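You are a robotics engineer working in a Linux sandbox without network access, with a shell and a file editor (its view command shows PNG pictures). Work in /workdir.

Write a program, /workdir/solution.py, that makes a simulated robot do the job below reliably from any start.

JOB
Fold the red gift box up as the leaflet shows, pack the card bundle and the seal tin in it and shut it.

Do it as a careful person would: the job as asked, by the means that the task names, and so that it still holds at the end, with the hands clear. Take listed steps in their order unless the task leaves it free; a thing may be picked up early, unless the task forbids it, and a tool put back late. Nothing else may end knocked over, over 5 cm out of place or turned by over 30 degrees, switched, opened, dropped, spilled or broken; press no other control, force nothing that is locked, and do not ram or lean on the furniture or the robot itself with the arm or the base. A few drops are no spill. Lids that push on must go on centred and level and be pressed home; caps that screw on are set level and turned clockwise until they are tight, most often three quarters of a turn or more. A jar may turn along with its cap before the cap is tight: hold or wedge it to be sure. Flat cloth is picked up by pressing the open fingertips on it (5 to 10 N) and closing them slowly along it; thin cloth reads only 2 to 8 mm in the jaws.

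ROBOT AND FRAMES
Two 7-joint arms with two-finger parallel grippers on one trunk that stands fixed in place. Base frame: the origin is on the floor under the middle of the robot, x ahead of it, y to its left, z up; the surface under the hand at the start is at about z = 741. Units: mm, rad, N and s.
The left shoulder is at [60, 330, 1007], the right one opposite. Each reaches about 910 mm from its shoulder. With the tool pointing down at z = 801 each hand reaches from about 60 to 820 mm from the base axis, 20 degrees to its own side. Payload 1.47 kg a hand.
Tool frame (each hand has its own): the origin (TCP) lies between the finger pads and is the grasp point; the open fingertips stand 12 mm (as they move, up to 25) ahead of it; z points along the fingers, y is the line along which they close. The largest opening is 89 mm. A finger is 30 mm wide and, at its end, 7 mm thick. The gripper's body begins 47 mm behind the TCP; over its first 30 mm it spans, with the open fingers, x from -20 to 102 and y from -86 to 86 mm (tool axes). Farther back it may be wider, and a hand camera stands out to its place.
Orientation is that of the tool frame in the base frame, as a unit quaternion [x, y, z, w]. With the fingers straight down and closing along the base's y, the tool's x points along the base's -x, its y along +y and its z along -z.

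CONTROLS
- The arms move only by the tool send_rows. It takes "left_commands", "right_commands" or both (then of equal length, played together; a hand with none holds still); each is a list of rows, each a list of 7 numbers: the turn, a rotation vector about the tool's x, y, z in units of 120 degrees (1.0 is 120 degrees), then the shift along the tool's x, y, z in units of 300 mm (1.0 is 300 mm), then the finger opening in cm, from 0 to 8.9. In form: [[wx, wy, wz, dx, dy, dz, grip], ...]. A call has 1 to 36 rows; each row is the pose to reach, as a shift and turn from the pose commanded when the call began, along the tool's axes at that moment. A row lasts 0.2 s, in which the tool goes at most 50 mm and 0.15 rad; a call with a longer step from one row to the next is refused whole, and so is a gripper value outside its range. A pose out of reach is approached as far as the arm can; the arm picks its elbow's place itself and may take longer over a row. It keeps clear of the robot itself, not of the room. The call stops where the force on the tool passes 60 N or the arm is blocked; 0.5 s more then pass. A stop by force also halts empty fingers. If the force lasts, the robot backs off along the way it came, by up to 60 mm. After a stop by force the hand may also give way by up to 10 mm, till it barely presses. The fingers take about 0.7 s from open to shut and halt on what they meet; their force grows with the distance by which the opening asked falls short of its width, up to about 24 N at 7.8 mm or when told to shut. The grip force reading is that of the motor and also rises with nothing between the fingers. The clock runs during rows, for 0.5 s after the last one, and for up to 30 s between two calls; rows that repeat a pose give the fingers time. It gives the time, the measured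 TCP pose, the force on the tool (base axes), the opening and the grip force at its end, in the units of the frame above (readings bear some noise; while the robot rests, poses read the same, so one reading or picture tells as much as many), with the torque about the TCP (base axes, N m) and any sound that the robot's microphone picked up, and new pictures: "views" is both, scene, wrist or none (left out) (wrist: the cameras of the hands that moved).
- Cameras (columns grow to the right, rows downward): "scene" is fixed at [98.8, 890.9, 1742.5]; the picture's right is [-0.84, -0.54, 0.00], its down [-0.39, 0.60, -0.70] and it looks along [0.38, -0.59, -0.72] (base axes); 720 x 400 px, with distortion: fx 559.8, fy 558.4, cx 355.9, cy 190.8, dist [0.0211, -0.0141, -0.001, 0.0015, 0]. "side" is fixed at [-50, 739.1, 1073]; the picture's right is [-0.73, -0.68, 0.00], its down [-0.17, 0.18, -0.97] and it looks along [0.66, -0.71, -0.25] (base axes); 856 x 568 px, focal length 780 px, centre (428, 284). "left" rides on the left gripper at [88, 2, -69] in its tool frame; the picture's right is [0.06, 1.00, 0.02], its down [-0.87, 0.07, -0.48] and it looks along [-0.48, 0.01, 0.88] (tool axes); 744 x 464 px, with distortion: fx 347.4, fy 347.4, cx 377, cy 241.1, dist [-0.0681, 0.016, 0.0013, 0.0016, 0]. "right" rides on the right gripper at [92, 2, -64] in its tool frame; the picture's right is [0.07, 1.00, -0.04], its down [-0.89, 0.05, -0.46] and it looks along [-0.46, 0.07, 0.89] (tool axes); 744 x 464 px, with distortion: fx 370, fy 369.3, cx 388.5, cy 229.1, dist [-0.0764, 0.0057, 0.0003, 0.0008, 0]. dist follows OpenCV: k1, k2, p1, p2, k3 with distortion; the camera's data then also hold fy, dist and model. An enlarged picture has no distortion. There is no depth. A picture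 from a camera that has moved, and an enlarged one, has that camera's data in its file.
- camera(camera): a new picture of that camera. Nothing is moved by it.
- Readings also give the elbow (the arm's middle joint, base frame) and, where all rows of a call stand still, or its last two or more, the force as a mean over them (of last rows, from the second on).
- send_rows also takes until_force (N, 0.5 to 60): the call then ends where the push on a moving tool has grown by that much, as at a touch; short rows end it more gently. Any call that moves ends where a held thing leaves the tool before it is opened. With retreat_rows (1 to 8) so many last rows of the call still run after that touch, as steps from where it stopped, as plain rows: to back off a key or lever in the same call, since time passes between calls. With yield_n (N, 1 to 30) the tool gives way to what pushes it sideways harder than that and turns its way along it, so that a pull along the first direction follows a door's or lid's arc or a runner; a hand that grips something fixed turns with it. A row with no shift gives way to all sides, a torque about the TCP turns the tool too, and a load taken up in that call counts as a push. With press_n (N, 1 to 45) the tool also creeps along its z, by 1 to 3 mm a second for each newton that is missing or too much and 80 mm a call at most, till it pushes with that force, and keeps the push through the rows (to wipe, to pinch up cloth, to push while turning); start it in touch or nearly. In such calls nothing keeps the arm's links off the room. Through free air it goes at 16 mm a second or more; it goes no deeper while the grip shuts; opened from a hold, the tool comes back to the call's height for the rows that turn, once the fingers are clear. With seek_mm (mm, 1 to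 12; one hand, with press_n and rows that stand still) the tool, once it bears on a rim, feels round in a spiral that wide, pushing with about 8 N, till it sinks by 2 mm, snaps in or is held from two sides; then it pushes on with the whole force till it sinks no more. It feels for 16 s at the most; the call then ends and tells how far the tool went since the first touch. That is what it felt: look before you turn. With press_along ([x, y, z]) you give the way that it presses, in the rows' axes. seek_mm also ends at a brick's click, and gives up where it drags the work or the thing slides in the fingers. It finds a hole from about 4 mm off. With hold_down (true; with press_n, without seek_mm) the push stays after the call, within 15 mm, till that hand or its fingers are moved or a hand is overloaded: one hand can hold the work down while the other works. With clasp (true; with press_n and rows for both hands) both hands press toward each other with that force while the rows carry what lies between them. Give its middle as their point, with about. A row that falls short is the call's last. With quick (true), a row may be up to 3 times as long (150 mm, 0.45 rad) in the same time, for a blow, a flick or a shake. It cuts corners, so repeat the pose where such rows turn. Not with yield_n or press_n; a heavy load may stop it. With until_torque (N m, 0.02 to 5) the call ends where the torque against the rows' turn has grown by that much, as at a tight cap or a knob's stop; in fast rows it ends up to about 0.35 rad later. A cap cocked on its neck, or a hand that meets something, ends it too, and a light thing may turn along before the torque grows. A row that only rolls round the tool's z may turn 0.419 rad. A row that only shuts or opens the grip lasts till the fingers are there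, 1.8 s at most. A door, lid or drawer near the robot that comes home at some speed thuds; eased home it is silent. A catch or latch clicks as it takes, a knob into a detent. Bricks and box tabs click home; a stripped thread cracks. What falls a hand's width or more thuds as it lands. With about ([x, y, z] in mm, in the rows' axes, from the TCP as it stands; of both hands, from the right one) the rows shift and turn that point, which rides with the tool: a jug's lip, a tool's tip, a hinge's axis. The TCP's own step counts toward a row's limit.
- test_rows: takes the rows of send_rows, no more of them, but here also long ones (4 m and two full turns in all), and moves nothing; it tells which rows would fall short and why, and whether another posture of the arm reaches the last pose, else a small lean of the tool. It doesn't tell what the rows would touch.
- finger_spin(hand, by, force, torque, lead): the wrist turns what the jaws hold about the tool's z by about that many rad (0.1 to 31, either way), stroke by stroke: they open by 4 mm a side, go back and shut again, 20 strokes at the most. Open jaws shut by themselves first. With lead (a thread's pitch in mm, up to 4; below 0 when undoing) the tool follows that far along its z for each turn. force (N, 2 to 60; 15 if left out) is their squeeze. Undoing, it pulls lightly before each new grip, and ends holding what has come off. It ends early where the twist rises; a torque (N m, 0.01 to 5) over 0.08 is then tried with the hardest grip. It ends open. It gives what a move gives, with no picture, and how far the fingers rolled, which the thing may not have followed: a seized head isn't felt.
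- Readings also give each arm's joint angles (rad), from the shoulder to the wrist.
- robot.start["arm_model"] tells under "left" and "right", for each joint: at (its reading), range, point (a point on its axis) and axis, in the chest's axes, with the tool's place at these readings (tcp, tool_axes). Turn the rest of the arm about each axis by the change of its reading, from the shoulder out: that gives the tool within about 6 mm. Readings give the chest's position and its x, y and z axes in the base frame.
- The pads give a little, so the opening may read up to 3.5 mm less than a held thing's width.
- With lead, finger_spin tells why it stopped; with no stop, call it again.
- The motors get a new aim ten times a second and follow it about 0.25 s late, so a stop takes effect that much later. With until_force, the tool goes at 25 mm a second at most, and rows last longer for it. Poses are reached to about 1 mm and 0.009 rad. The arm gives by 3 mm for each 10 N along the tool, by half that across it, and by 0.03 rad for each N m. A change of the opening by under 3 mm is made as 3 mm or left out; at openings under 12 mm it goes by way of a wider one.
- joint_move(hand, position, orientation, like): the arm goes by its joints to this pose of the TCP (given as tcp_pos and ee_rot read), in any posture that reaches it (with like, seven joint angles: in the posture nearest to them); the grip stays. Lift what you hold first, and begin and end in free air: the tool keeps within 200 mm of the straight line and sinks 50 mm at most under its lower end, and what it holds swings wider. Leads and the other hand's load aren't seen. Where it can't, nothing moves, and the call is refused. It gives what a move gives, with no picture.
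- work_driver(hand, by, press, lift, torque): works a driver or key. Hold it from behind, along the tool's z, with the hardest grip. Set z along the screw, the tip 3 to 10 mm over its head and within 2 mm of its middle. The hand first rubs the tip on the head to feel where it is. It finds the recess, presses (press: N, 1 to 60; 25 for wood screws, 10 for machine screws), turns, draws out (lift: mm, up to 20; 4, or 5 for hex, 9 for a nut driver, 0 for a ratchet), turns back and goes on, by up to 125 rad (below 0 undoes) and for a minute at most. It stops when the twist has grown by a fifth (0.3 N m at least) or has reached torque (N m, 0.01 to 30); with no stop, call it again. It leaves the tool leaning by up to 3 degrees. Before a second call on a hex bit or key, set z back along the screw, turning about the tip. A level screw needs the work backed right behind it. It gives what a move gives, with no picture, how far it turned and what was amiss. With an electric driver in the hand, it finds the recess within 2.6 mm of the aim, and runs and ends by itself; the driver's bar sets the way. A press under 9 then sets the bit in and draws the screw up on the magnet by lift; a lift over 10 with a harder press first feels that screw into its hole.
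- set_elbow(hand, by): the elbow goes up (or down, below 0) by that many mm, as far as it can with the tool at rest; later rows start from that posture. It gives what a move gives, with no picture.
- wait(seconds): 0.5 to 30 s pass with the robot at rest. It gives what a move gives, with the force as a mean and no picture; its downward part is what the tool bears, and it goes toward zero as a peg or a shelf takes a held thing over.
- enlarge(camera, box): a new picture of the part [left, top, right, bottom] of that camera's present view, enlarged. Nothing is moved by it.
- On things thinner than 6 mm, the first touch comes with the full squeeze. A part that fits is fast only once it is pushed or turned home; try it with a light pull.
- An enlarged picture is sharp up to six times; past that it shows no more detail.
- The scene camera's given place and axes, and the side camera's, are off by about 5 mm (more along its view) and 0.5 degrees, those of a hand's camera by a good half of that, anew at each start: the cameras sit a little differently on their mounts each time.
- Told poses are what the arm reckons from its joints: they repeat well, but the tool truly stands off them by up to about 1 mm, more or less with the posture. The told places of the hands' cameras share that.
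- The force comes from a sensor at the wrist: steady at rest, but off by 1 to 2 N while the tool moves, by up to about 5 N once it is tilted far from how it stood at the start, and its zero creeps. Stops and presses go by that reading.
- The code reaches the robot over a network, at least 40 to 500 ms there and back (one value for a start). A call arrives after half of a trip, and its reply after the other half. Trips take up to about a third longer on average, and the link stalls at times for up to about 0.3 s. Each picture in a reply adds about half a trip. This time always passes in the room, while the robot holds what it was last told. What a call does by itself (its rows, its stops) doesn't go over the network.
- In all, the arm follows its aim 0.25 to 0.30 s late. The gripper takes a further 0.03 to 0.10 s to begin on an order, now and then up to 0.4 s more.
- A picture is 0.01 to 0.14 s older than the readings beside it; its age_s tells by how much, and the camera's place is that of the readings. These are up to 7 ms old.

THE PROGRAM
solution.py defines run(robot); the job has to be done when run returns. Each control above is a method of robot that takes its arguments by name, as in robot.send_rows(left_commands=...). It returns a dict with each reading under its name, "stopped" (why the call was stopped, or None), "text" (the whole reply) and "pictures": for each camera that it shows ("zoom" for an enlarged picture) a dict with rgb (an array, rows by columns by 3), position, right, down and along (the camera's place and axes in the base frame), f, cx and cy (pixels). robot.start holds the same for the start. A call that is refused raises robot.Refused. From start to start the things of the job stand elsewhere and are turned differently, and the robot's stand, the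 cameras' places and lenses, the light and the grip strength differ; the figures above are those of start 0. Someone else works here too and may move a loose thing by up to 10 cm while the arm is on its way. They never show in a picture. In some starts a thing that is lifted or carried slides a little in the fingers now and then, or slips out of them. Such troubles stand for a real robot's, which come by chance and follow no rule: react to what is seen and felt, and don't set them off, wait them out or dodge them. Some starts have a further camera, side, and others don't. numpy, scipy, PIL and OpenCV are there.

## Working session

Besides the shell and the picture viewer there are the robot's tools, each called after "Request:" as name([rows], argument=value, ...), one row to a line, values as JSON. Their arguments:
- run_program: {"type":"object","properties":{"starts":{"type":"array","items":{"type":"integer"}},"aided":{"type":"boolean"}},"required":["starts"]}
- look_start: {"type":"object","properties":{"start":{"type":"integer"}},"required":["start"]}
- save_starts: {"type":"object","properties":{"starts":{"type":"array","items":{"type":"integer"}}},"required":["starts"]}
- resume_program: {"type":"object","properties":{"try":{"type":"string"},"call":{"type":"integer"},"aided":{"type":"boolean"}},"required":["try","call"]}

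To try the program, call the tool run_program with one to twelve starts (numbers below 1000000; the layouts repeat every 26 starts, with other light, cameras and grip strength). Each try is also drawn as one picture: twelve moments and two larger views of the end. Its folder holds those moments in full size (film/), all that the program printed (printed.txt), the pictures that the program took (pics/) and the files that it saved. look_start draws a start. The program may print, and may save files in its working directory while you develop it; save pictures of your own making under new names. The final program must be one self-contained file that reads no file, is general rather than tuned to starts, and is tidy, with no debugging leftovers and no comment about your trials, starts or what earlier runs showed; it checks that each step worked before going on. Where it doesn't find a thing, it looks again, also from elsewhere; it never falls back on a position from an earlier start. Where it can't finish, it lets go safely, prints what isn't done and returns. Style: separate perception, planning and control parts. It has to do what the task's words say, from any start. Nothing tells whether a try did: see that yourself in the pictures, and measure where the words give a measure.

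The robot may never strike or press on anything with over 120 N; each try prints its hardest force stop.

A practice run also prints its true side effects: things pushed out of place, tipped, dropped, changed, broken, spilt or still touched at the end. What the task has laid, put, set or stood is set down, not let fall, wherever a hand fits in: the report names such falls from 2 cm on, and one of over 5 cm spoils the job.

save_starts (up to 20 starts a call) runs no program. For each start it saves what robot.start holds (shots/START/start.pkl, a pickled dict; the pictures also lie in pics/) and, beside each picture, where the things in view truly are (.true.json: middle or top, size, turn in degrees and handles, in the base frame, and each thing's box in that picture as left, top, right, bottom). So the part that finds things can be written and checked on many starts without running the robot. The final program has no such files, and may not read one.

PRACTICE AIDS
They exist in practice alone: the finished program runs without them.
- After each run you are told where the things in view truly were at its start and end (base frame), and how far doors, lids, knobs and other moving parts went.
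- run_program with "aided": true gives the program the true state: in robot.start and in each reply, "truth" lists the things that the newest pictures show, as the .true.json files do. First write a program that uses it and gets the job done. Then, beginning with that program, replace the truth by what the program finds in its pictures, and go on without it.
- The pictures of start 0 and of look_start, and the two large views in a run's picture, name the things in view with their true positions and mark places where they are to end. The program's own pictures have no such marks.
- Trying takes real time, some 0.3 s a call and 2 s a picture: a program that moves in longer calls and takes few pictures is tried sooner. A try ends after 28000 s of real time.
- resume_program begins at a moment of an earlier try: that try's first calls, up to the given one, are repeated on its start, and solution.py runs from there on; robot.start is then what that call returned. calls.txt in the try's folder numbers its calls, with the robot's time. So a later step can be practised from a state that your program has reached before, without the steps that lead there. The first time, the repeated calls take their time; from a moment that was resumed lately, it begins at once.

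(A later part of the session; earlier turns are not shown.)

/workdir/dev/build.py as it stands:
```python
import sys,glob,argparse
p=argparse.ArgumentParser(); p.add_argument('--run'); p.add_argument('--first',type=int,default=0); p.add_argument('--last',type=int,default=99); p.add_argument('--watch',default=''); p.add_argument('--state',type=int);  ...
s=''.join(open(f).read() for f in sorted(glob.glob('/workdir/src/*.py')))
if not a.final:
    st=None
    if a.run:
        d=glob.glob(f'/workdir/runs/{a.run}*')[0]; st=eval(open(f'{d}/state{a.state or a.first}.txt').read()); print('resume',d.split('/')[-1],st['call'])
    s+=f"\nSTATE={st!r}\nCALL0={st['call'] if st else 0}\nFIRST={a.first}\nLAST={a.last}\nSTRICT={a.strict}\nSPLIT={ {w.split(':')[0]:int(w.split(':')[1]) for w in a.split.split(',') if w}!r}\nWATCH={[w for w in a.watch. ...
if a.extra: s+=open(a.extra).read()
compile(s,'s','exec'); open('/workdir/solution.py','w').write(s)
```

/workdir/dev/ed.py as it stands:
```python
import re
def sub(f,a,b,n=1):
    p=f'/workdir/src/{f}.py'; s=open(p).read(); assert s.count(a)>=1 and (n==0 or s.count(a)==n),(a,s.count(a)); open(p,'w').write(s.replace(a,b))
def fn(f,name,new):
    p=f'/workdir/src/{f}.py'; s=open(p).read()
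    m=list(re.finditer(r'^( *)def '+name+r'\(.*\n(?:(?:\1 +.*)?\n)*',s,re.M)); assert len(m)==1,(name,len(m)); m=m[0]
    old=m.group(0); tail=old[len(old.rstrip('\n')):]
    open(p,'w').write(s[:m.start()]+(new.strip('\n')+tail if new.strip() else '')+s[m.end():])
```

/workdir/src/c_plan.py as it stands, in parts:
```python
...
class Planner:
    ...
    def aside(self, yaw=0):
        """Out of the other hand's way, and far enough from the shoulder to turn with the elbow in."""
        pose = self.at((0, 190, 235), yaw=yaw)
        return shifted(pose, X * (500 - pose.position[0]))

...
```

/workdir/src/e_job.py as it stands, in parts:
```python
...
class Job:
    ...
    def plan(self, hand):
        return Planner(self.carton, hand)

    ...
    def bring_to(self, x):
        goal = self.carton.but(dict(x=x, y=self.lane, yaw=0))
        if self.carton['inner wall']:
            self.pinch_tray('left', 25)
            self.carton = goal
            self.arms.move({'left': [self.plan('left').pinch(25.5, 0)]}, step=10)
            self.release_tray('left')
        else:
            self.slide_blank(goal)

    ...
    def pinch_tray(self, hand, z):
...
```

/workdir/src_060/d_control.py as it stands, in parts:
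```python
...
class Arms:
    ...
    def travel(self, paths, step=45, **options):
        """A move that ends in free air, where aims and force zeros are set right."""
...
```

```bash
cd /workdir && python - <<'E'
import sys; sys.path.insert(0,'dev')
from ed import *
sub('e_job',"""            self.pinch_tray('left', 25)
            path = [self.plan('left').tilt_tray""","""            self.pinch_tray('left', 25)
            self.arms.travel({'right': [self.plan('right').aside()]})
            path = [self.plan('left').tilt_tray""")
E
cat src/e_job.py
```

```text
# ---------------------------------------------------------------------------- the job

ITEMS = ('card bundle', 'seal tin')
OVERVIEW_HEIGHT = ROUGH_TABLE_HEIGHT + 280
GRASP_DEPTH = 13
TUCK_GAP = 14
TRIES = 5

# place gives the x at which the carton has to be; creases are the angles that the action should leave.
Step = namedtuple('Step', 'name action done place creases lookout', defaults=(None, {}, 150))


class Job:
    """The leaflet's steps, the packing and the shutting; each is checked, and tried again if need be."""

    def __init__(self, robot):
        self.robot, self.arms = robot, Arms(robot)
        self.mounts = {hand: np.zeros(6) for hand in HANDS}
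        self.carton = None
        self.items = {}
        self.table_front = self.table_back = self.lane = None
        self.taken_at = {}
        self.lid_tried = False

    def plan(self, hand):
        return Planner(self.carton, hand)

    @property
    def near_hand(self):
        return 'left' if self.carton.y > 0 else 'right'

    # Looking

    def look(self, hand, middle):
        view = View({**self.arms.reply, **self.robot.camera(camera=hand)}, hand)
        view.mount(self.mounts[hand])
        view.learn_colours(middle)
        return view

    def look_from(self, paths, middle):
        self.arms.travel(paths)
        return [self.look(hand, middle) for hand in paths]

    def way_up(self, hand, height=None):
        """Off whatever the hand presses on, and straight up till it is clear of the carton."""
        pose = self.arms.at_rest(hand)
        if height is None:
            height = self.carton.edge_points()[:, 2].max() + 20
        rise = max(0, height + tip_length(pose.opening) - pose.position[2])
        return [pose, shifted(pose, Z * min(rise, 6)), shifted(pose, Z * rise)]

    def survey(self, expected, lookout):
        """Lifts both hands and measures the carton, with the creases that have just been worked."""
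        carton = self.carton = self.carton.but(expected)
        for x in (lookout, -40, 190, 60):
            views = self.look_from({hand: self.way_up(hand) + [self.plan(hand).lookout(x)] for hand in HANDS},
                                   carton.origin)
            found = track(carton, views, expected)
            if found:
                self.carton = found
                return
        raise Failure('the box is not to be seen as expected')

    def confirm_place(self, hand):
        """Fails if the carton has been moved since the last survey."""
        seen = fit_area(self.carton, [self.look(hand, self.carton.origin)], dict(x=16, y=16, yaw=6), 2)
        if np.linalg.norm(seen.origin - self.carton.origin) > 9 or abs(seen.yaw - self.carton.yaw) > 4:
            raise Failure('the box has moved')

    def overview(self, x, y, heading):
        return self.look_from({hand: [upright(hand, (x, SIGN[hand] * y, OVERVIEW_HEIGHT), heading, 89)]
                               for hand in HANDS}, np.array([500, 0, ROUGH_TABLE_HEIGHT]))

    def measure_blank(self, offset):
        """Finds the blank, the items and the cameras' mounting errors from four sides; feels for the table."""
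        arms = self.arms
        arms.travel({hand: self.way_up(hand, OVERVIEW_HEIGHT) for hand in HANDS})
        for hand in filter(arms.is_wound, HANDS):
            arms.take_usual_posture(hand, upright(hand, (450, SIGN[hand] * 190, OVERVIEW_HEIGHT + 40), 0, 89))
        views = self.overview(380 + offset, 110, 0)
        item_views = self.overview(480 + offset, 200, 90)
        views += self.overview(590, 130 + offset, 180)
        carton = find_blank(views)
        if not carton:
            raise Failure('no flat blank is to be seen')
        views += self.overview(np.clip(carton.x + 50, 400, 580), 80, 270)
        spreads = dict(x=30, y=30, yaw=10, W=15, D=10, H=5)
        self.carton, share = fit_edges(carton, views, dict(spreads, z=15), self.mounts)
        if share < .7:
            raise Failure('the views of the blank disagree')
        self.feel_table()
        self.carton, _ = fit_edges(self.carton, views, spreads, self.mounts)
        xs = self.carton.edge_points()[:, 0]
        self.table_front, self.table_back = xs.min(), xs.max()
        for name, view in product(ITEMS, item_views + views[:4]):
            view.mount(self.mounts[view.hand])
            middle = np.array([self.carton.x, SIGN[view.hand] * 230, self.carton.z + ITEM_HEIGHT])
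            best = self.items[name].score if name in self.items else 0
            item = find_item(name, view, middle, 220) if best < .85 else None
            if item and item.score > best:
                self.items[name] = item
        self.lane = free_lane(self.carton, self.items.values())
        self.survey({}, 150)

    def feel_table(self):
        arms, hand = self.arms, self.near_hand
        touch = upright(hand, self.carton.origin + Z * CARD, 270, 0)
        aside = shifted(arms.aim[OTHER[hand]], -SIGN[hand] * Y * 90)
        arms.travel({hand: [shifted(touch, Z * 100), shifted(touch, Z * 12)], OTHER[hand]: [aside]})
        height = arms.feel(hand, touch, 12)
        if height is None:
            raise Failure('the table is not where it is seen')
        self.carton['z'] += height
        self.confirm_place(OTHER[hand])

    # Placing the carton

    def flat_place(self):
        """The x at which the blank lies wholly on the part of the table that it has shown to be free."""
        carton = self.carton
        front = carton.D / 2 + 2 * carton.H + RIM
        back = carton.D / 2 + carton.H + carton.lid_length + carton.flap
        return max(self.table_front + 3 + front, min(430, self.table_back - back))

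    def lid_place(self):
        """The x at which the tuck flap is within reach; the light tray may overhang for that."""
        plan = Planner(self.carton.but(dict(x=0, y=abs(self.lane), yaw=0)), 'left')
        x, y, _ = plan.beside(plan.tuck(), self.carton.flap + 8, 0).position
        farthest = SHOULDER[0] + np.sqrt(EASY_REACH ** 2 - (SHOULDER[1] - y) ** 2) - x
        return np.clip(farthest, self.table_front - 60 + plan.d, self.packing_place())

    def packing_place(self):
        return max(np.clip(self.last_place(), 435, 445), self.last_place() - 55)

    def last_place(self):
        return self.table_front + 25 + self.carton.D / 2

    def is_astray(self, x):
        return abs(self.carton.x - x) > 12 or abs(self.carton.y - self.lane) > 12 or abs(self.carton.yaw) > 6.5

    def bring_to(self, x):
        goal = self.carton.but(dict(x=x, y=self.lane, yaw=0))
        if self.carton['inner wall']:
            self.pinch_tray('left', 25)
            self.carton = goal
            self.arms.move({'left': [self.plan('left').pinch(25.5, 0)]}, step=10)
            self.release_tray('left')
        else:
            self.slide_blank(goal)

    def slide_blank(self, goal):
        """Two fingertips, just off the table, guide the blank by the edges of its inner wall."""
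        carton, arms = self.carton, self.arms
        shift, swing = goal.origin - carton.origin, np.clip(wrap(-carton.yaw), -70, 70)
        stages = [carton.moved(shift * u).but({'yaw': carton.yaw + swing * u}) for u in (0, *np.linspace(0, 1, 12))]

        def guiding(hand):
            floor = np.clip(arms.measured(hand).position[2] - self.plan(hand).by_inner_wall(0, 0).position[2], -1, 1)
            plans = [Planner(stage, hand) for stage in stages]
            return [arms.pushing(hand, plan.by_inner_wall(0, floor), plan.way(Y * -2.5)) for plan in plans]

        arms.travel({hand: [self.plan(hand).by_inner_wall(6, 110)] for hand in HANDS})
        self.confirm_place('left')
        arms.travel({hand: [self.plan(hand).by_inner_wall(6, 6)] for hand in HANDS})
        arms.move({hand: [self.plan(hand).by_inner_wall(6, -1)] for hand in HANDS}, step=3)
        arms.move({hand: guiding(hand) for hand in HANDS}, step=5)
        self.carton = stages[-1]
        arms.move({hand: [self.plan(hand).by_inner_wall(4, 1)] for hand in HANDS}, step=3)

    def pinch_tray(self, hand, z):
        arms, plan = self.arms, self.plan(hand)
        arms.travel({hand: [arms.aim[hand], plan.pinch(190, 30), plan.pinch(plan.h + 15, 30)],
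                     OTHER[hand]: [self.plan(OTHER[hand]).lookout(140)]})
        self.confirm_place(OTHER[hand])
        arms.move({hand: [plan.pinch(z, 30)] * 2 + [plan.pinch(z, 0)] * 2}, step=25)
        if not 5 < arms.measured(hand).opening < 14:
            raise Failure('the front wall is not between the fingers')

    def release_tray(self, hand):
        pose = self.arms.at_rest(hand)
        self.arms.move({hand: [pose] + [pose._replace(opening=30)] * 3 + [self.plan(hand).pinch(100, 30)]})

    # Folding

    def hold(self, hand, force, *place):
        """Pins a flat panel to the table, after a last look from the other hand."""
        arms, pose = self.arms, self.plan(hand).hold(*place)
        arms.travel({hand: [shifted(pose, Z * 150), shifted(pose, Z * 70)]})
        self.confirm_place(OTHER[hand])
        arms.travel({hand: [shifted(pose, Z * 8)]}, step=25)
        arms.move({hand: [pose, arms.pushing(hand, pose, -Z * force)]}, step=3)

    def prise(self, hand, flap, top, push):
        """Raises a flap off the table by the friction of a fingertip that is pressed on its edge."""
        arms = self.arms

        def bearing(angle, force, out=0, down=0):
            plan = Planner(self.carton.moved(Z * floor), hand)
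            way = plan.edge_normal(flap, angle)
            return arms.pushing(hand, shifted(plan.on_edge(flap, angle), way * out), -way * force - Z * down)

        floor, outward = 0, self.plan(hand).edge_normal(flap, 0)
        start = shifted(self.plan(hand).on_edge(flap, 0), outward * 8)
        arms.travel({hand: [shifted(start, Z * z) for z in (110, 60, 30)]})
        for force in push + np.array([0, 2.5, 5]):
            arms.travel({hand: [shifted(start, Z * 4)]}, step=20)
            arms.move({hand: [bearing(0, 0, 5, 2), bearing(0, 0, 0, 2), bearing(0, force, 0, 2)]}, step=2.5)
            miss = arms.measured(hand).position - self.plan(hand).on_edge(flap, 0).position
            if arms.force(hand) @ outward < force / 4 or miss[2] > 2.7:
                raise Failure('the edge is not where it is seen')
            self.carton, floor = self.carton.moved(outward * (miss @ outward)), min(miss[2], 1)
            arms.move({hand: [bearing(top * u ** 1.5, force) for u in (0, *np.linspace(0, 1, top // 4))]})
            held = arms.force(hand) @ self.plan(hand).edge_normal(flap, top) > 1.8
            arms.move({hand: [bearing(.8 * top, force), bearing(.6 * top, .6 * force), bearing(.5 * top, 0),
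                              bearing(.5 * top, 0, 10)]}, step=15)
            if held:
                return
        raise Failure('the edge slips off the fingertip')

    def crease(self, hand, paths, seconds):
        """Holds a panel bent well past its angle for a while, since card springs back."""
        there, back = paths
        self.arms.move({hand: there})
        self.arms.wait(seconds)
        self.arms.move({hand: back})

    def fold_flap(self, hand, name, flap, angle, seconds):
        if self.carton[name] < 22:
            self.prise(hand, flap, 60, 15)
        else:
            self.arms.travel({hand: [self.plan(hand).beside(flap, flap.length + 7, 80)]})
        self.crease(hand, self.plan(hand).fold(flap, angle), seconds)

    def fold_side(self, hand):
        self.hold(OTHER[hand], 32, 0)
        self.fold_flap(hand, f'{hand} side', self.plan(hand).side(), 150, 8)

    def fold_ear(self, hand, end):
        self.hold(OTHER[hand], 14, -end * 8)
        self.crease(hand, self.plan(hand).ear(end, 157), 2)

    def lift_front(self):
        hand = self.near_hand
        self.hold(OTHER[hand], 38, 40 - self.carton.D / 2, 30)
        self.prise(hand, self.plan(hand).whole_front(), 80, 12)

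    def roll_front(self):
        """One hand rolls the inner wall over the ears; the other takes it down, till both straddle it."""
        arms, hand, other = self.arms, self.near_hand, OTHER[self.near_hand]
        plan, helper = self.plan(hand), self.plan(other)
        self.hold(hand, 20, plan.d - 15)
        roll = helper.roll()
        arms.travel({other: [shifted(roll[0], Z * z) for z in (110, 70, 0)]})
        arms.move({other: roll})
        if arms.force(other)[2] < 1.2:
            raise Failure('the front wall slipped off the fingers')
        arms.travel({hand: self.way_up(hand, self.carton.z + plan.h + 35)
                     + [shifted(plan.dip(0), Z * z) for z in (35, 35, 16)]})
        arms.move({hand: [plan.dip(a) for a in range(0, 66, 5)],
                   other: [helper.dip(a, shut=True) for a in range(0, 26, 5)]}, step=5)
        arms.move({other: self.way_up(other, self.carton.z + plan.h + 22) + helper.straddle(plan.h + 14)}, step=15)
        arms.move({hand: plan.straddle(.42 * plan.h + 3)}, step=15)
        self.lock_front(hand, other)

    def lock_front(self, hand, other):
        """The inner wall is squeezed upright; eased again under a push on the rim, its two tabs click home."""
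        arms, plan, helper = self.arms, self.plan(hand), self.plan(other)
        rim, clicks = helper.on_rim(), arms.clicks
        arms.move({hand: plan.squeeze(), other: helper.squeeze()})
        if not 6 < arms.measured(hand).opening < 14:
            raise Failure('the front wall is not between the fingers')
        arms.travel({other: helper.unstraddle(25) + [shifted(rim, Z * z) for z in (20, 20, 20, 10)]})
        arms.move({other: [rim, arms.pushing(other, rim, -Z * 22)]}, step=3)
        for again in range(TRIES):
            if again:
                arms.move({other: [arms.pushing(other, rim, -Z * (34 - 4 * again))]}, step=3)
                arms.move({hand: [plan.astride(6, RIM / 2, RIM / 2)] * 5})
            arms.move({hand: [plan.astride(6, -2.6, RIM + 2.6)] * 3})
            arms.move({other: [arms.pushing(other, rim, -Z * 43)] * 6}, step=3)
            locked = arms.clicks >= clicks + 2
            if locked:
                break
        arms.move({other: [rim, shifted(rim, Z * 8), helper.astride(plan.h + 25, 0, 0)]}, step=15)
        # A wall that is not locked springs open, and would wedge between fingers that leave it no room.
        arms.move({hand: plan.unstraddle(25 if locked else 65)})

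    def raise_back(self, edge, angle):
        """Lifts the tray, sets it down with the lid on the other hand's fingers, and swings the lid up."""
        arms, hand, other = self.arms, 'left', 'right'
        self.pinch_tray(hand, 14)
        start = self.plan(hand)
        self.carton = self.carton.but(dict(x=self.packing_place(), y=self.lane, yaw=0))
        plan, helper = self.plan(hand), self.plan(other)
        self.taken_at = {hand: plan.pinch(14, 0)}
        arms.move({hand: [start.pinch(15, 0), start.pinch(45, 0), plan.pinch(72, 0)]}, step=12)
        if not arms.is_holding(hand):
            raise Failure('the box slipped from the fingers')
        arms.travel({other: [helper.scoop(edge, 70, 40), helper.scoop(edge, 40, 28),
                             helper.scoop(edge, 21, 28), helper.scoop(edge, 21)]})
        arms.move({hand: [plan.pinch(12, 0)]}, step=5, until_force=10)
        self.taken_at = {}
        if not arms.is_holding(hand):
            arms.move({other: [helper.scoop(edge, 21, 28)]}, step=10)
            raise Failure('the box slipped from the fingers')
        self.crease(other, ([helper.scoop(edge, a) for a in np.linspace(21, angle, 14)],
                            [helper.scoop(edge, a) for a in np.linspace(angle, 30, 8)]
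                            + [helper.scoop(edge, 30, 28), shifted(helper.scoop(edge, 50, 30), Z * 60)]), 1.5)
        self.release_tray(hand)

    def lay_lid_back(self):
        """Lays the lid on the table again, which backs it while its wings and flap are folded."""
        arms, hand = self.arms, self.near_hand
        plan = self.plan(hand)
        self.hold(OTHER[hand], 12, -10)
        arms.move({hand: [plan.on_open_lid(a) for a in (70, *np.linspace(55, 0, 12))]})
        self.crease(hand, ([arms.pushing(hand, plan.on_open_lid(0), -Z * 15)],
                           [plan.on_open_lid(a) for a in (0, 5, 10, 15, 25)]), 4)

    def fold_wing(self, hand):
        flap = self.plan(hand).wing()
        self.hold(OTHER[hand], 32, flap.crease[0])
        self.fold_flap(hand, f'{hand} lid wing', flap, 155, 4)

    def fold_tuck(self):
        """Creases the tuck flap only lightly: its spring is what holds the lid shut."""
        hand = self.near_hand
        flap = self.plan(hand).tuck()
        self.arms.travel({hand: [self.plan(hand).lookout(270)]})
        self.hold(OTHER[hand], 34, flap.crease[0] - 93, 5, -8)
        self.fold_flap(hand, 'lid flap', flap, 108, .5)

    # Packing

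    def seek(self, hand, name):
        """Looks for an item where it was last seen, and then all over the work area."""
        z = self.carton.z + ITEM_HEIGHT
        places = [self.items.pop(name).top] if name in self.items else []
        places += [np.array([x, SIGN[hand] * y, z]) for y in (230, 40) for x in (420, 580)]
        for heading, place in product((180, 270), places):
            tip = place + turn(Z, SIGN[hand] * heading) @ X * -25 + Z * 235
            tip[0] = min(tip[0], 660)
            view, = self.look_from({hand: self.way_up(hand) + [upright(hand, tip, heading, 89)]}, place)
            item = find_item(name, view, place, 170)
            if item:
                self.items[name] = item
                return item
        raise Failure(f'the {name} is not to be seen')

    def pick(self, name):
        """Takes an item by its sides with the hand on its side of the carton, and gives that hand."""
        arms = self.arms
        side = self.items[name].top[1] - self.carton.y if name in self.items else self.berth(name)[1]
        hand, other = HANDS if side > 0 else HANDS[::-1]
        arms.travel({other: [self.plan(other).aside()]})
        item = self.seek(hand, name)
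        others = [footprint(thing) for thing in self.items.values() if thing.name != name]
        heading, opening = choose_grasp(hand, item, np.vstack([self.carton.edge_points(), *others]))
        view, = self.look_from({hand: [upright(hand, item.top + Z * z, heading, 89) for z in (170, 90)]}, item.top)
        close = find_item(name, view, item.top, 12, .55)
        if not close or np.linalg.norm(close.top - item.top) > 8:
            raise Failure(f'the {name} has moved')
        grasp = upright(hand, close.top - Z * GRASP_DEPTH, heading, close.width)._replace(opening=opening)
        arms.travel({hand: [shifted(grasp, Z * z) for z in (60, 60, 25)]}, step=20)
        if arms.move({hand: [grasp]}, step=5, until_force=5):
            raise Failure(f'the fingers do not get round the {name}')
        arms.move({hand: [grasp._replace(opening=close.width - 15)]})
        if not arms.is_holding(hand) or arms.measured(hand).opening > close.width + 9:
            raise Failure(f'the {name} is not between the fingers')
        self.taken_at = {hand: arms.aim[hand]}
        return hand

    def berth(self, name):
        """Where an item goes in the carton: clear of where the wings and the tuck flap come down."""
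        w = self.carton.W / 2
        return np.array([4, w - 47 if name == 'card bundle' else -34, CARD])

    def pack(self, name):
        arms, carton = self.arms, self.carton
        hand = self.pick(name)
        grip, spot = arms.aim[hand], carton.to_base(self.berth(name))
        heading = (180 if name == 'card bundle' else 270) + SIGN[hand] * carton.yaw
        width, lift = arms.measured(hand).opening, Z * (carton.H + 9)
        down = upright(hand, spot + Z * (ITEM_HEIGHT - GRASP_DEPTH), heading, width)._replace(opening=grip.opening)
        clear_of_lid = shifted(down, self.plan(hand).way(Y * 115))
        way = grip, grip._replace(axes=down.axes), clear_of_lid, down
        arms.travel({hand: [shifted(pose, lift) for pose in way]}, step=25)
        self.confirm_place(OTHER[hand])
        if arms.is_holding(hand):
            arms.move({hand: [shifted(down, -Z * 4)]}, step=5, until_force=3)
        if not arms.is_holding(hand):
            raise Failure(f'the {name} slipped from the fingers')
        if arms.measured(hand).position[2] > down.position[2] + 12:
            raise Failure(f'the {name} does not go down into the box')
        self.taken_at = {}
        loose = arms.measured(hand)._replace(opening=width + 7)
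        arms.move({hand: [loose] * 3 + [shifted(loose, lift)]}, step=25)
        self.items[name] = self.items[name]._replace(top=spot + Z * ITEM_HEIGHT)
        self.seek(hand, name)

    def is_packed(self, name):
        """The item lies within the walls, clear of the lid's flaps and of the other item's berth."""
        if name not in self.items:
            return False
        w, d = self.carton.W / 2, self.carton.D / 2
        x, y, _ = self.carton.from_base(footprint(self.items[name])).T
        least = -9 if name == 'card bundle' else 7 - w
        return RIM + 5 - d < x.min() and x.max() < d and least < y.min() and y.max() < w - 7

    def settle_items(self):
        """A failed try at shutting may shake the items into the tuck flap's way; a tilt slides them back."""
        for angle in (36, 42, None):
            for name, hand in zip(ITEMS, HANDS):
                self.arms.travel({OTHER[hand]: [self.plan(OTHER[hand]).aside()]})
                self.seek(hand, name)
            if all(map(self.is_packed, ITEMS)):
                return
            if not angle:
                raise Failure('the items lie in the way of the flaps')
            self.pinch_tray('left', 25)
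            self.arms.travel({'right': [self.plan('right').aside()]})
            path = [self.plan('left').tilt_tray(25, a) for a in np.linspace(0, angle, 14)]
            self.crease('left', (path, path[::-1]), 1)
            self.release_tray('left')
            self.survey({}, -30)

    # Shutting

    def shut(self):
        """One hand brings the lid over while the other steadies the box and then tucks the flap in."""
        arms, hand, other = self.arms, 'left', 'right'
        if self.lid_tried and self.carton['back wall'] + self.carton['lid'] < 90:
            self.settle_items()
        helper, beside = self.plan(other), self.plan(hand).at((120, 120, 225))
        round_about = [helper.aside(), helper.aside(-270),
                       helper.before_front(-50, 140), helper.before_front(-35, helper.h - 10)]
        arms.travel({other: round_about, hand: [beside]})
        try:
            self.confirm_place(hand)
            self.lid_tried = True
            self.bring_lid_over(hand, other)
            self.tuck_in(hand, other)
        finally:
            arms.travel({other: round_about[::-1], hand: [self.way_up(hand, self.carton.z + 200)[-1], beside]})

    def bring_lid_over(self, hand, other):
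        """The rim is held down at first, as the push that bends the lid's crease could tip the box."""
        arms, plan, helper = self.arms, self.plan(hand), self.plan(other)
        approach, up, over = plan.raise_lid(plan.lid_angle(TUCK_GAP))
        rim = helper.on_front_edge(10)

        def push(path):
            if arms.move({hand: path}, until_force=14):
                raise Failure('the lid is caught')

        arms.travel({other: [helper.before_front(-25, plan.h + 25), shifted(rim, Z * 12)], hand: approach}, step=30)
        arms.move({other: [rim, arms.pushing(other, rim, -Z * 12)]}, step=3)
        push(up)
        arms.move({other: [shifted(helper.on_front_edge(lap), Z * 2) for lap in (10, -16)]
                   + [helper.before_front(x, plan.h - 10) for x in (-13, -3)]}, step=5)
        push(over)

    def tuck_in(self, hand, other):
        arms, plan, helper = self.arms, self.plan(hand), self.plan(other)
        ajar, entered = plan.lid_angle(TUCK_GAP), plan.lid_angle(-7)
        level = plan.h - 10

        def bearing(angle):
            return arms.pushing(hand, plan.across_lid(angle), -Z * 7)

        arms.move({hand: [bearing(ajar)]})
        arms.move({other: [helper.before_front(-40, level), helper.before_front(-40, plan.h + 60)]
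                   + [helper.on_tuck(ajar, a) for a in np.linspace(25, 178 - ajar, 10)]})
        angles = np.linspace(ajar, plan.lid_angle(-3), 5)
        arms.move({hand: [bearing(a) for a in (*angles, entered)], other: [helper.on_tuck(a, 178 - a) for a in angles]})
        arms.move({other: [helper.before_front(-25, plan.h + 18), helper.before_front(-25, level),
                           helper.before_front(-5, level)]})
        arms.move({hand: [bearing(a) for a in np.linspace(entered, 91, 8)]})
        arms.wait(4)
        arms.move({hand: [shifted(plan.across_lid(91), Z * z) for z in (0, 3, 6, 10, 40)]})
        onward = max(0, self.last_place() - self.carton.x)
        arms.move({other: [helper.before_front(onward - 5, level - 10)]}, step=8)
        self.carton = self.carton.moved(X * onward)

    # The whole

    def mend_postures(self):
        arms = self.arms
        for hand in filter(arms.is_flipped, HANDS):
            aim = arms.aim[hand]
            near = aim._replace(position=np.array([440, SIGN[hand] * 170, aim.position[2] + 30]))
            arms.travel({hand: [near]})
            arms.take_usual_posture(hand, near)
            arms.travel({hand: [aim]})

    def let_go(self):
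        """Sets down what a hand carries where it was taken, and opens fingers that hold something."""
        arms, taken_at, self.taken_at = self.arms, self.taken_at, {}
        for hand in filter(arms.is_holding, HANDS):
            if hand in taken_at:
                up = self.way_up(hand, self.carton.z + self.carton.H + 18)
                rise = up[-1].position[2] - taken_at[hand].position[2]
                arms.move({hand: up + [shifted(taken_at[hand], Z * rise)]}, step=25)
                arms.move({hand: [taken_at[hand]]}, step=5, until_force=4)
            pose = arms.measured(hand)
            arms.move({hand: [pose._replace(opening=pose.opening + 10)] * 3})

    def steps(self):
        def fold(name, action, place, angle, least, lookout=150, **more):
            return Step(f'the {name}', action, lambda: self.carton[name] > least, place, {name: angle, **more}, lookout)

        def ears(end, way):
            return [fold(f'{hand} {end} ear', partial(self.fold_ear, hand, way), self.flat_place, 85, 55)
                    for hand in HANDS]

        w = self.carton.W / 2
        return [
            *[fold(f'{hand} side', partial(self.fold_side, hand), self.flat_place, 85, 70) for hand in HANDS],
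            *ears('front', -1),
            fold('front wall', self.lift_front, self.flat_place, 35, 20),
            Step('the inner wall', self.roll_front,
                 lambda: self.carton['inner wall'] and self.carton['front wall'] > 78,
                 creases={'front wall': 90, 'wall top': 90, 'inner wall': 90}),
            *ears('back', 1),
            fold('back wall', partial(self.raise_back, w - 4.5 + self.carton.flap, 96), None, 40, 22, -30, lid=5),
            Step('laying the lid back', self.lay_lid_back, lambda: self.carton['back wall'] + self.carton['lid'] < 20,
                 self.packing_place, {'back wall': 10, 'lid': 0}, -30),
            *[fold(f'{hand} lid wing', partial(self.fold_wing, hand), self.lid_place, 88, 75, -10) for hand in HANDS],
            fold('lid flap', self.fold_tuck, self.lid_place, 52, 38, 250),
            fold('back wall', partial(self.raise_back, w - 3, 100), None, 40, 28, -30, lid=5),
            *[Step(f'packing the {name}', partial(self.pack, name), partial(self.is_packed, name),
                   self.packing_place, lookout=-30) for name in ITEMS],
            Step('shutting the lid', self.shut, lambda: min(self.carton['lid'], self.carton['back wall']) > 78,
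                 self.packing_place, {'back wall': 90, 'lid': 90, 'lid flap': 90})]

    def find_work(self):
        for offset in (0, 50, 25):
            try:
                return self.measure_blank(offset)
            except Failure as failure:
                print(f'Looking again: {failure}')
        raise Failure('the blank is not found')

    def carry_out(self, step):
        for _ in range(TRIES):
            if step.done():
                return
            expected = {name: self.carton[name] for name in step.creases}
            try:
                self.mend_postures()
                if step.place and self.is_astray(step.place()):
                    self.bring_to(step.place())
                else:
                    step.action()
                    expected = step.creases
            except Failure as failure:
                print(f'{step.name.capitalize()}: {failure}')
                self.let_go()
            self.survey(expected, step.lookout)
        if not step.done():
            raise Failure(f'{step.name} does not succeed')


def run(robot):
    job, undone = Job(robot), ['folding', 'packing', 'shutting']
    try:
        job.find_work()
        steps = job.steps()
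        for i, step in enumerate(steps):
            undone = [later.name for later in steps[i:]]
            job.carry_out(step)
        print('The box is folded, packed and shut.')
    except Failure as failure:
        print(f'Stopped, as {failure}. Not done: {", ".join(undone)}.')
```

```bash
cd /workdir && cat src/d_control.py src/c_plan.py
```

```text
# ---------------------------------------------------------------------------- control

ROWS_PER_CALL = 36
TURN_PER_ROW = 8.0
JOINT_GIVE = 1e-6 * np.array([.82, .82, 1.23, 1.23, 1.23, 1.54, 1.54])
TOOL_GIVE = np.array([.16, .16, .28])
WRIST_GIVE = 16e-6
USUAL_POSTURE = [.9, 0, -.4, 2.05, 0, 1.2]


def heading_of(hand, axes):
    """The tool's turn about the vertical, on the branch that the wrist can reach."""
    turned = axes @ DOWN
    angle = np.degrees(np.arctan2(turned[1, 0] - turned[0, 1], turned[0, 0] + turned[1, 1]))
    return SIGN[hand] * ((SIGN[hand] * angle + 40) % 360 - 40)


class Leg:
    """The way of one hand from one pose to the next."""

    def __init__(self, hand, start, end):
        self.start, self.end = start, end
        self.spin = heading_of(hand, end.axes) - heading_of(hand, start.axes)
        rest = (turn(Z, self.spin) @ start.axes).T @ end.axes
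        self.tilt = np.degrees(Rotation.from_matrix(rest).as_rotvec())

    def rows_needed(self, step):
        return max(np.linalg.norm(self.end.position - self.start.position) / step,
                   (abs(self.spin) + np.linalg.norm(self.tilt)) / TURN_PER_ROW, 1)

    def pose(self, share):
        return Pose(self.start.position * (1 - share) + self.end.position * share,
                    turn(Z, self.spin * share) @ self.start.axes @ turn(self.tilt, share), self.end.opening)


class Arms:
    """Moves the hands along absolute poses, and keeps the newest readings."""

    def __init__(self, robot):
        self.robot, self.reply = robot, robot.start
        self.aim = {hand: self.measured(hand) for hand in HANDS}
        self.clicks = 0
        self.zero = {hand: np.zeros(3) for hand in HANDS}

    def measured(self, hand):
        return Pose(np.array(self.reply[f'{hand}_tcp_pos'], float),
                    Rotation.from_quat(self.reply[f'{hand}_ee_rot']).as_matrix(),
                    float(np.clip(self.reply[f'{hand}_width'], 0, 89)))

    def force(self, hand):
        reading = self.reply.get(f'{hand}_mean force', self.reply[f'{hand}_contact_force'])
        return np.array(reading, float) - self.zero[hand]

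    def at_rest(self, hand):
        """The aim at which the hand stays where it is and presses on nothing."""
        return self.measured(hand)._replace(opening=self.aim[hand].opening)

    def is_holding(self, hand):
        return self.measured(hand).opening > self.aim[hand].opening + 3.5

    def wait(self, seconds):
        self.reply = self.robot.wait(seconds=seconds)

    def move(self, paths, step=40, **options):
        """Plays the hands' lists of poses together. Tells whether a touch (until_force) ended it."""
        rows = self._rows({hand: [*path, path[-1]] for hand, path in paths.items()}, step)
        for _ in range(30):
            if not any(rows.values()):
                return False
            self._send({hand: poses[:ROWS_PER_CALL] for hand, poses in rows.items()}, options)
            reason, short = self.reply['stopped'], re.search(r'out of reach\D*(\d+)', self.reply['text'])
            if reason:
                meant, self.aim = self.aim, {hand: self.at_rest(hand) for hand in HANDS}
                if 'as much as was asked' in reason:
                    return True
                if 'left the tool' not in reason:
                    raise Failure(f'a move was {reason}')
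                # Open fingers that come off the card end the call like a lost grip, and unload both hands.
                done = next((int(word) for word in reason.split() if word.isdigit()), 1) - 1
                rows = self._rows({hand: rows[hand][min(done, len(rows[hand]) - 1):] if hand in rows
                                   else [meant[hand]] for hand in HANDS}, max(step, 20))
            elif short:
                # A row that falls short ends the call; the later rows may well be within reach.
                self.aim.update({hand: self.at_rest(hand) for hand in rows})
                rows = self._rows({hand: poses[max(int(short[1]), 2):] for hand, poses in rows.items()}, 45)
            else:
                self.aim.update({hand: poses[:ROWS_PER_CALL][-1] for hand, poses in rows.items()})
                rows = {hand: poses[ROWS_PER_CALL:] for hand, poses in rows.items()}
        raise Failure('a move kept being stopped')

    def travel(self, paths, step=45, **options):
        """A move that ends in free air, where aims and force zeros are set right."""
        self.move(paths, step, **options)
        for hand in paths:
            aim, now = self.aim[hand], self.at_rest(hand)
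            if np.linalg.norm(now.position - aim.position) > .8:
                aim = aim._replace(position=now.position)
            if np.abs(now.axes - aim.axes).max() > .008:
                aim = aim._replace(axes=now.axes)
            self.aim[hand] = aim
            self.zero[hand] += self.force(hand)

    def is_flipped(self, hand):
        """Near the trunk the shoulder may flip into a posture that cannot reach far."""
        swivel, tilt = self.reply[f'{hand}_joint angles'][:2]
        return abs(swivel) > 1.5 and tilt < 0

    def is_wound(self, hand):
        """The wrist is so far round that it could not turn the hand through all its headings."""
        return self.reply[f'{hand}_joint angles'][6] > 0 and abs(heading_of(hand, self.aim[hand].axes)) < 60

    def take_usual_posture(self, hand, pose):
        wrist = np.radians(SIGN[hand] * heading_of(hand, pose.axes)) - 2.6
        try:
            self.reply = self.robot.joint_move(
                hand=hand, position=pose.position.tolist(), like=[*USUAL_POSTURE, float(wrist)],
                orientation=Rotation.from_matrix(pose.axes).as_quat().tolist())
        except self.robot.Refused as refusal:
            print(f'The {hand} arm keeps its posture: {refusal}')
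        self.aim[hand] = self.at_rest(hand)

    def _rows(self, paths, step):
        rows = {hand: [self.aim[hand]] for hand in paths}
        for i in range(max(map(len, paths.values()))):
            legs = {hand: Leg(hand, rows[hand][-1], path[min(i, len(path) - 1)]) for hand, path in paths.items()}
            count = int(np.ceil(max(leg.rows_needed(step) for leg in legs.values())))
            for hand, leg in legs.items():
                rows[hand] += [leg.pose((n + 1) / count) for n in range(count)]
        return {hand: poses[1:] for hand, poses in rows.items()}

    def _send(self, rows, options):
        commands = {}
        for hand, poses in rows.items():
            start = self.aim[hand]
            commands[f'{hand}_commands'] = [np.concatenate([
                Rotation.from_matrix(start.axes.T @ pose.axes).as_rotvec() / np.radians(120),
                (pose.position - start.position) @ start.axes / 300,
                [np.clip(pose.opening, 0, 89) / 10]]).tolist() for pose in poses]
        try:
            self.reply = self.robot.send_rows(**commands, **options)
        except self.robot.Refused as refusal:
            raise Failure(f'a move was refused: {refusal}')
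        self.clicks += str(self.reply.get('heard')).count('click')

    def _jacobian(self, hand):
        model = self.robot.start['arm_model'][hand]
        axes, shift, joints = np.eye(3), np.zeros(3), []
        for axis, point, at, now in zip(model['axis'], model['point'], model['at'],
                                        self.reply[f'{hand}_joint angles']):
            joints.append((axes @ axis, axes @ point + shift))
            turned = axes @ turn(axis, np.degrees(now - at))
            axes, shift = turned, shift + (axes - turned) @ point
        tcp = axes @ model['tcp'] + shift
        return np.array([[*np.cross(axis, tcp - point), *axis] for axis, point in joints]).T

    def pushing(self, hand, pose, push):
        """The aim at which the springy arm stands in the pose while its fingertips exert a push."""
        moment = np.cross(pose.axes[:, 2] * tip_length(pose.opening), push)
        jacobian = self._jacobian(hand)
        give = jacobian * JOINT_GIVE @ jacobian.T @ np.concatenate([push, moment])
        return Pose(pose.position + give[:3] + pose.axes @ (TOOL_GIVE * (push @ pose.axes)),
                    Rotation.from_rotvec(give[3:] + WRIST_GIVE * moment).as_matrix() @ pose.axes, pose.opening)

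    def feel(self, hand, pose, span=4):
        """How far above the pose the fingertips come to bear, or None if not within the span."""
        for height in np.arange(span - 8, -span - 5, -4):
            self.move({hand: [shifted(pose, Z * height)]}, step=4)
            if self.force(hand)[2] > 2:
                return self.measured(hand).position[2] - pose.position[2]
        return None


# ---------------------------------------------------------------------------- planning

Pose = namedtuple('Pose', 'position axes opening')
Flap = namedtuple('Flap', 'crease way length yaw by_side', defaults=(0, False))
SHOULDER = np.array([60.0, 330.0])
EASY_REACH = 695


def upright(hand, tip, heading, opening):
    """Fingers down. The camera is toward the robot at heading 0, inward at 90, outward at 270."""
    return Pose(np.asarray(tip, float) + Z * tip_length(opening),
                turn(Z, SIGN[hand] * heading) @ DOWN, opening)


def shifted(pose, shift):
    return pose._replace(position=pose.position + shift)


def clearance(pose, points):
    """The least distance between the hand and the points."""
    local = ((points - pose.position) @ pose.axes)[:, None]
    blocks = hand_blocks(pose.opening)
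    return np.linalg.norm(local - np.clip(local, blocks[:, 0], blocks[:, 1]), axis=2).min()


def footprint(item):
    """Points round the item's top, in the base frame."""
    outline = item_pattern(item.name)[0] * item.width
    return item.top + outline @ turn(Z, item.yaw)[:, :2].T


def free_lane(carton, items):
    """The y nearest to the robot's middle at which the blank leaves room for fingers at both sides."""
    half, low, high = carton.W / 2 + carton.H + 46, -45, 45
    for item in items:
        ys = footprint(item)[:, 1]
        if carton.from_base(item.top)[1] > 0:
            high = min(high, ys.min() - half)
        else:
            low = max(low, ys.max() + half)
    return np.clip(np.clip(0, low, high) if low < high else (low + high) / 2, -45, 45)


def choose_grasp(hand, item, obstacles):
    """The heading and opening that keep the hand clearest, with its camera best away from the robot."""
    if item.name == 'seal tin':
        headings = np.arange(90, 271, 15)
    else:
        headings = [h for h in SIGN[hand] * item.yaw % 180 + np.array([0, 180]) if h < 285]

    def merit(grasp):
        room = clearance(upright(hand, item.top - Z * 11, *grasp), obstacles)
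        return min(room, 20) - abs(grasp[0] - 200) / 100 + grasp[1] / 20

    return max(product(headings, item.width + np.array([10, 18, 28])), key=merit)


class Planner:
    """Paths of one hand in the carton's frame, with y and turns mirrored for the right hand.

    Unturned, the fingers point down and close along x, with the camera on the hand's own side.
    """

    def __init__(self, carton, hand):
        self.carton, self.sign = carton, SIGN[hand]
        self.w, self.d, self.h = carton.W / 2, carton.D / 2, carton.H

    def way(self, vector):
        return self.carton.axes @ (np.asarray(vector, float) * (1, self.sign, 1))

    def at(self, point, opening=0, spot=(0, 0), lean=0, pitch=0, yaw=0):
        """The pose that puts a spot of the fingertips' plane on a point."""
        k = self.sign
        frame = self.carton.axes @ turn(Z, k * yaw) @ turn(Y, pitch) @ turn(X, -k * lean)
        to_tcp = frame @ (-spot[0], -k * spot[1], tip_length(opening))
        return Pose(self.carton.origin + self.way(point) + to_tcp, frame @ turn(Z, -90 * k) @ DOWN, opening)

    def lookout(self, x):
        pose = self.at((x, 74, 225))
        return shifted(pose, X * (np.clip(pose.position[0], 340, 660) - pose.position[0]))

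    def aside(self, yaw=0):
        """Out of the other hand's way, and far enough from the shoulder to turn with the elbow in."""
        pose = self.at((0, 190, 235), yaw=yaw)
        return shifted(pose, X * (500 - pose.position[0]))

    def hold(self, x, y=None, pitch=0):
        """On a flat panel, leaning outward to leave room for the other hand."""
        return self.at((x, y or self.w - 27, CARD), spot=(0, PAD_HALF_WIDTH), lean=15, pitch=pitch)

    def by_inner_wall(self, out, z):
        """The shut fingers' narrow side faces the side edge of the flat inner wall."""
        return self.at((-self.d - .73 * self.w - 15, self.w - 4.3 + out, z), spot=(0, -PAD_HALF_WIDTH))

    def side(self):
        return Flap((0, self.w), Y, self.h)

    def whole_front(self):
        """It is taken by its side edge, as its three creases would bow under a push on its end."""
        return Flap((-self.d, self.w - 4.5), -X, 2 * self.h - 12, by_side=True)

    def wing(self):
        crease = self.d + self.h + .62 * self.carton.lid_length, self.w - 4.5
        return Flap(crease, Y, self.carton.flap)

    def tuck(self):
        crease = self.d + self.h + self.carton.lid_length, 38
        return Flap(crease, X, self.carton.flap, yaw=-90)

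    def edge_normal(self, flap, angle):
        c, s = cos_sin(angle)
        return self.way(Y if flap.by_side else flap.way * c + Z * s)

    def beside(self, flap, out, height):
        """The shut fingers' narrow side faces the flap's edge, so far out from the crease."""
        point = np.array([*flap.crease, height]) + flap.way * out
        return self.at(point, spot=(PAD_THICKNESS * flap.by_side, -PAD_HALF_WIDTH), yaw=flap.yaw)

    def on_edge(self, flap, angle):
        c, s = cos_sin(angle)
        return self.beside(flap, flap.length * c + 1.5 * s, 1.5 + flap.length * s - 1.5 * c)

    def fold(self, flap, angle):
        """From under a flap that stands a little open to the given angle, and the way back."""
        lap = 10
        radius = flap.length - lap

        def under(a):
            c, s = cos_sin(a)
            return self.beside(flap, flap.length * c + 1.5 * s - 5, max(1.8, 1.5 + flap.length * s - lap))

        def over(a, r):
            c, s = cos_sin(a)
            return self.beside(flap, r * c - s, 1.5 + r * s - .5 * c)

        there = [self.beside(flap, flap.length + 7, z) for z in (12, 5, 1.8)]
        there += [under(a) for a in np.linspace(8, 85, 12)]
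        there += [over(a, radius) for a in np.linspace(95, angle, int(angle - 95) // 12 + 2)]
        back = [over(a, radius) for a in np.linspace(angle, .4 * angle, 7)]
        return there, back + [over(.4 * angle, flap.length + 25)]

    def ear(self, end, angle):
        """Round the outside of the front (-1) or back (1) ear, and the way back."""
        def behind(a, z):
            c, s = cos_sin(a)
            stand_off = 1.5 + max(PAD_HALF_WIDTH * abs(c) + PAD_THICKNESS * abs(s), 8 * abs(c) + 13.2 * abs(s))
            return self.at((end * (self.d - 3.3 + 35 * c + stand_off * s), self.w - 35 * s + stand_off * c, z), lean=3)

        there = [behind(-35, 75), behind(-35, 20)] + [behind(a, 10) for a in np.linspace(-15, angle, 14)]
        return there, [behind(a, 10) for a in np.linspace(angle, 50, 8)] + [behind(50, 75)]

    def astride(self, z, outer, inner):
        """The pads' faces stand so far behind the front crease; the hand leans off the other one."""
        return self.at((-self.d + (outer + inner) / 2, self.w - 20, z), max(0, inner - outer),
                       spot=(0, PAD_HALF_WIDTH), lean=11)

    def roll(self):
        """The backs of the shut fingers raise the front wall and lay the inner wall over the ears."""
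        def backs(x, z):
            return self.astride(z, x - PAD_THICKNESS, x - PAD_THICKNESS)

        def rising(a):
            c, s = cos_sin(a)
            return backs(-(2 * self.h + 6) * c - 9.5, (2 * self.h + 6) * s - np.interp(a, (40, 85), (16, 12)))

        def rolling(a):
            c, s = cos_sin(a)
            radius, off = self.h - np.interp(a, (95, 180), (12, 3)), 1.5 + max(0, 7.4 * s + 8 * c)
            return backs(-radius * c - off * s, self.h + 6 + radius * s - off * c)

        return [rising(a) for a in np.linspace(18, 85, 14)] + [rolling(a) for a in np.linspace(95, 180, 12)]

    def dip(self, angle, shut=False):
        """A fingertip takes the inner wall below the level; if open, the other one backs the front wall."""
        (c, s), radius = cos_sin(angle), self.h - 19
        x, z = RIM + radius * c + 1.5 * s, self.h + 1.5 - radius * s - 2 * c
        if shut:
            return self.astride(z - 3, x + PAD_THICKNESS - 2, x + PAD_THICKNESS - 2)
        return self.astride(z, np.interp(angle, (15, 35), (-9, -1.5)), x)

    def straddle(self, z):
        """Opens at a height, and takes the front wall and the slanting inner wall near the floor."""
        return ([self.astride(z, -10, 44)] * 3 + [self.astride(5.5, *faces) for faces in (
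            (-10, 44), (-10, 44), (-5, 39), (-2, 34), (-2, 29), (-2, 29))])

    def squeeze(self):
        return ([self.astride(z, -1.5, inner) for z, inner in ((5.5, 25), (6, 21), (7, 17), (8, 13))]
                + [self.astride(z, RIM / 2, RIM / 2) for z in (8, 8, 8, 8, 5)])

    def unstraddle(self, inner):
        return [self.astride(z, -18, inner) for z in (6, 6, 6, self.h + 25)]

    def on_rim(self):
        """As near the middle as the other hand, astride of the wall, allows."""
        return self.at((-self.d + RIM / 2 + 1, max(32, 113 - self.w), self.h + CARD),
                       spot=(0, PAD_HALF_WIDTH), lean=11)

    def pinch(self, z, opening):
        return self.at((-self.d + RIM / 2, 0, z), opening)

    def tilt_tray(self, z, angle):
        """The pinched front wall goes up round the bottom's back edge."""
        (c, s), x = cos_sin(angle), RIM / 2 - 2 * self.d
        return self.at((self.d + x * c + z * s, 0, z * c - x * s + 1), pitch=angle)

    def scoop(self, edge, angle, out=0):
        """The slanted shut fingers carry the lid's edge at y = edge round the back crease."""
        c, s = cos_sin(angle)
        radius = self.h + .64 * self.carton.lid_length
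        return self.at((self.d + radius * c + 1.5 * s + 12, edge - 12 + out, max(19, radius * s - 27)),
                       pitch=-43, yaw=-90)

    def on_open_lid(self, angle):
        c, s = cos_sin(angle)
        radius = self.h + .7 * self.carton.lid_length
        return self.at((self.d + radius * c - 1.5 * s, self.w - 30, 1.5 + radius * s + 1.5 * c),
                       spot=(PAD_THICKNESS, PAD_HALF_WIDTH), lean=15)

    def before_front(self, x, z, lean=35):
        """Both fingertips point at the front wall from the robot's side; x counts from its crease."""
        return self.at((x - self.d, 0, z), 76, (0, -PAD_HALF_WIDTH), lean=lean, yaw=-270)

    def on_front_edge(self, lap):
        """The slanted ends of both fingertips lie on the rim's outer edge, and reach so far over it."""
        c, s = cos_sin(35)
        return self.before_front(lap * c, self.h + CARD + lap * s)

    @property
    def lid_span(self):
        return min(80, self.carton.lid_length - 45)

    def lid_angle(self, gap):
        """The lid's angle at which the hanging tuck flap ends so far above the rim."""
        return np.degrees(np.arccos((self.carton.flap + gap) / self.carton.lid_length))

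    def raise_lid(self, angle):
        """Three paths: to behind the lid, up till it leans forward, and on to the angle, where the fingers spread."""
        length, bend = self.carton.lid_length, self.carton['lid']
        radius = self.lid_span + 2 * PAD_THICKNESS + 5

        def front(x, z, opening=0, pitch=0, lean=0):
            return self.at((x, 0, z), opening, (-opening / 2 - PAD_THICKNESS, 0), lean, pitch)

        def behind_end(wall):
            (c, s), (lc, ls) = cos_sin(wall), cos_sin(wall + bend)
            lap = np.interp(wall + bend, (55, 89), (13, length - radius))
            return self.d + self.h * c + length * lc + 8, 1.5 + self.h * s + length * ls - lap

        def on_lid(a, opening=0, pitch=0):
            c, s = cos_sin(a)
            return front(self.d - radius * s + 1.5 * c - 1.5 + max(0, 7.4 * c - 8 * s),
                         1.5 + self.h + radius * c + 1.5 * s, opening, pitch)

        walls = np.linspace(min(self.carton['back wall'], 89 - bend), 89 - bend, 10)
        end_x, end_z = behind_end(walls[0])
        approach = [front(end_x + 25, end_z + rise, lean=lean) for rise, lean in ((55, 18), (0, 10))]
        up = [front(*behind_end(a)) for a in walls] + [on_lid(a) for a in np.linspace(8, 46, 8)]
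        over = [on_lid(a) for a in np.linspace(46, angle, 4)]
        over += [on_lid(angle, self.lid_span * u, (90 - angle) * u) for u in np.linspace(0, 1, 11)]
        return approach, up, over

    def across_lid(self, angle):
        """One fingertip at the lid's crease keeps the back wall up; the other bears on the lid."""
        c, s = cos_sin(angle)
        return self.at((self.d - 5 * s - 1.5, 0, 1.5 + self.h + 5 * c + 1.5 * s), self.lid_span,
                       (self.lid_span / 2 + PAD_THICKNESS, 0), pitch=91 - angle)

    def on_tuck(self, lid, tuck):
        (c, s), (tc, ts) = cos_sin(lid), cos_sin(lid + tuck)
        length, radius = self.carton.lid_length, self.carton.flap - 16
        return self.before_front(2 * self.d - length * s - radius * ts + 1.5 * tc,
                                 1.5 + self.h + length * c + radius * tc + 1.5 * ts, lean=30)
```

```bash
cd /workdir && python dev/build.py --strict 0 && tail -5 solution.py
```

```text
        ok=True
    except Exception as e:
        log(' EXC',repr(e) if isinstance(e,(RuntimeError,Failure)) else traceback.format_exc())
    if J.carton: snap(J,'end')
    log('END',ok,name,'t',J.arms.reply['clock'],f'real {_time.time()-t0:.0f}'); _print('END',ok,name); pickle.dump(DATA,open('data.pkl','wb'))
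```

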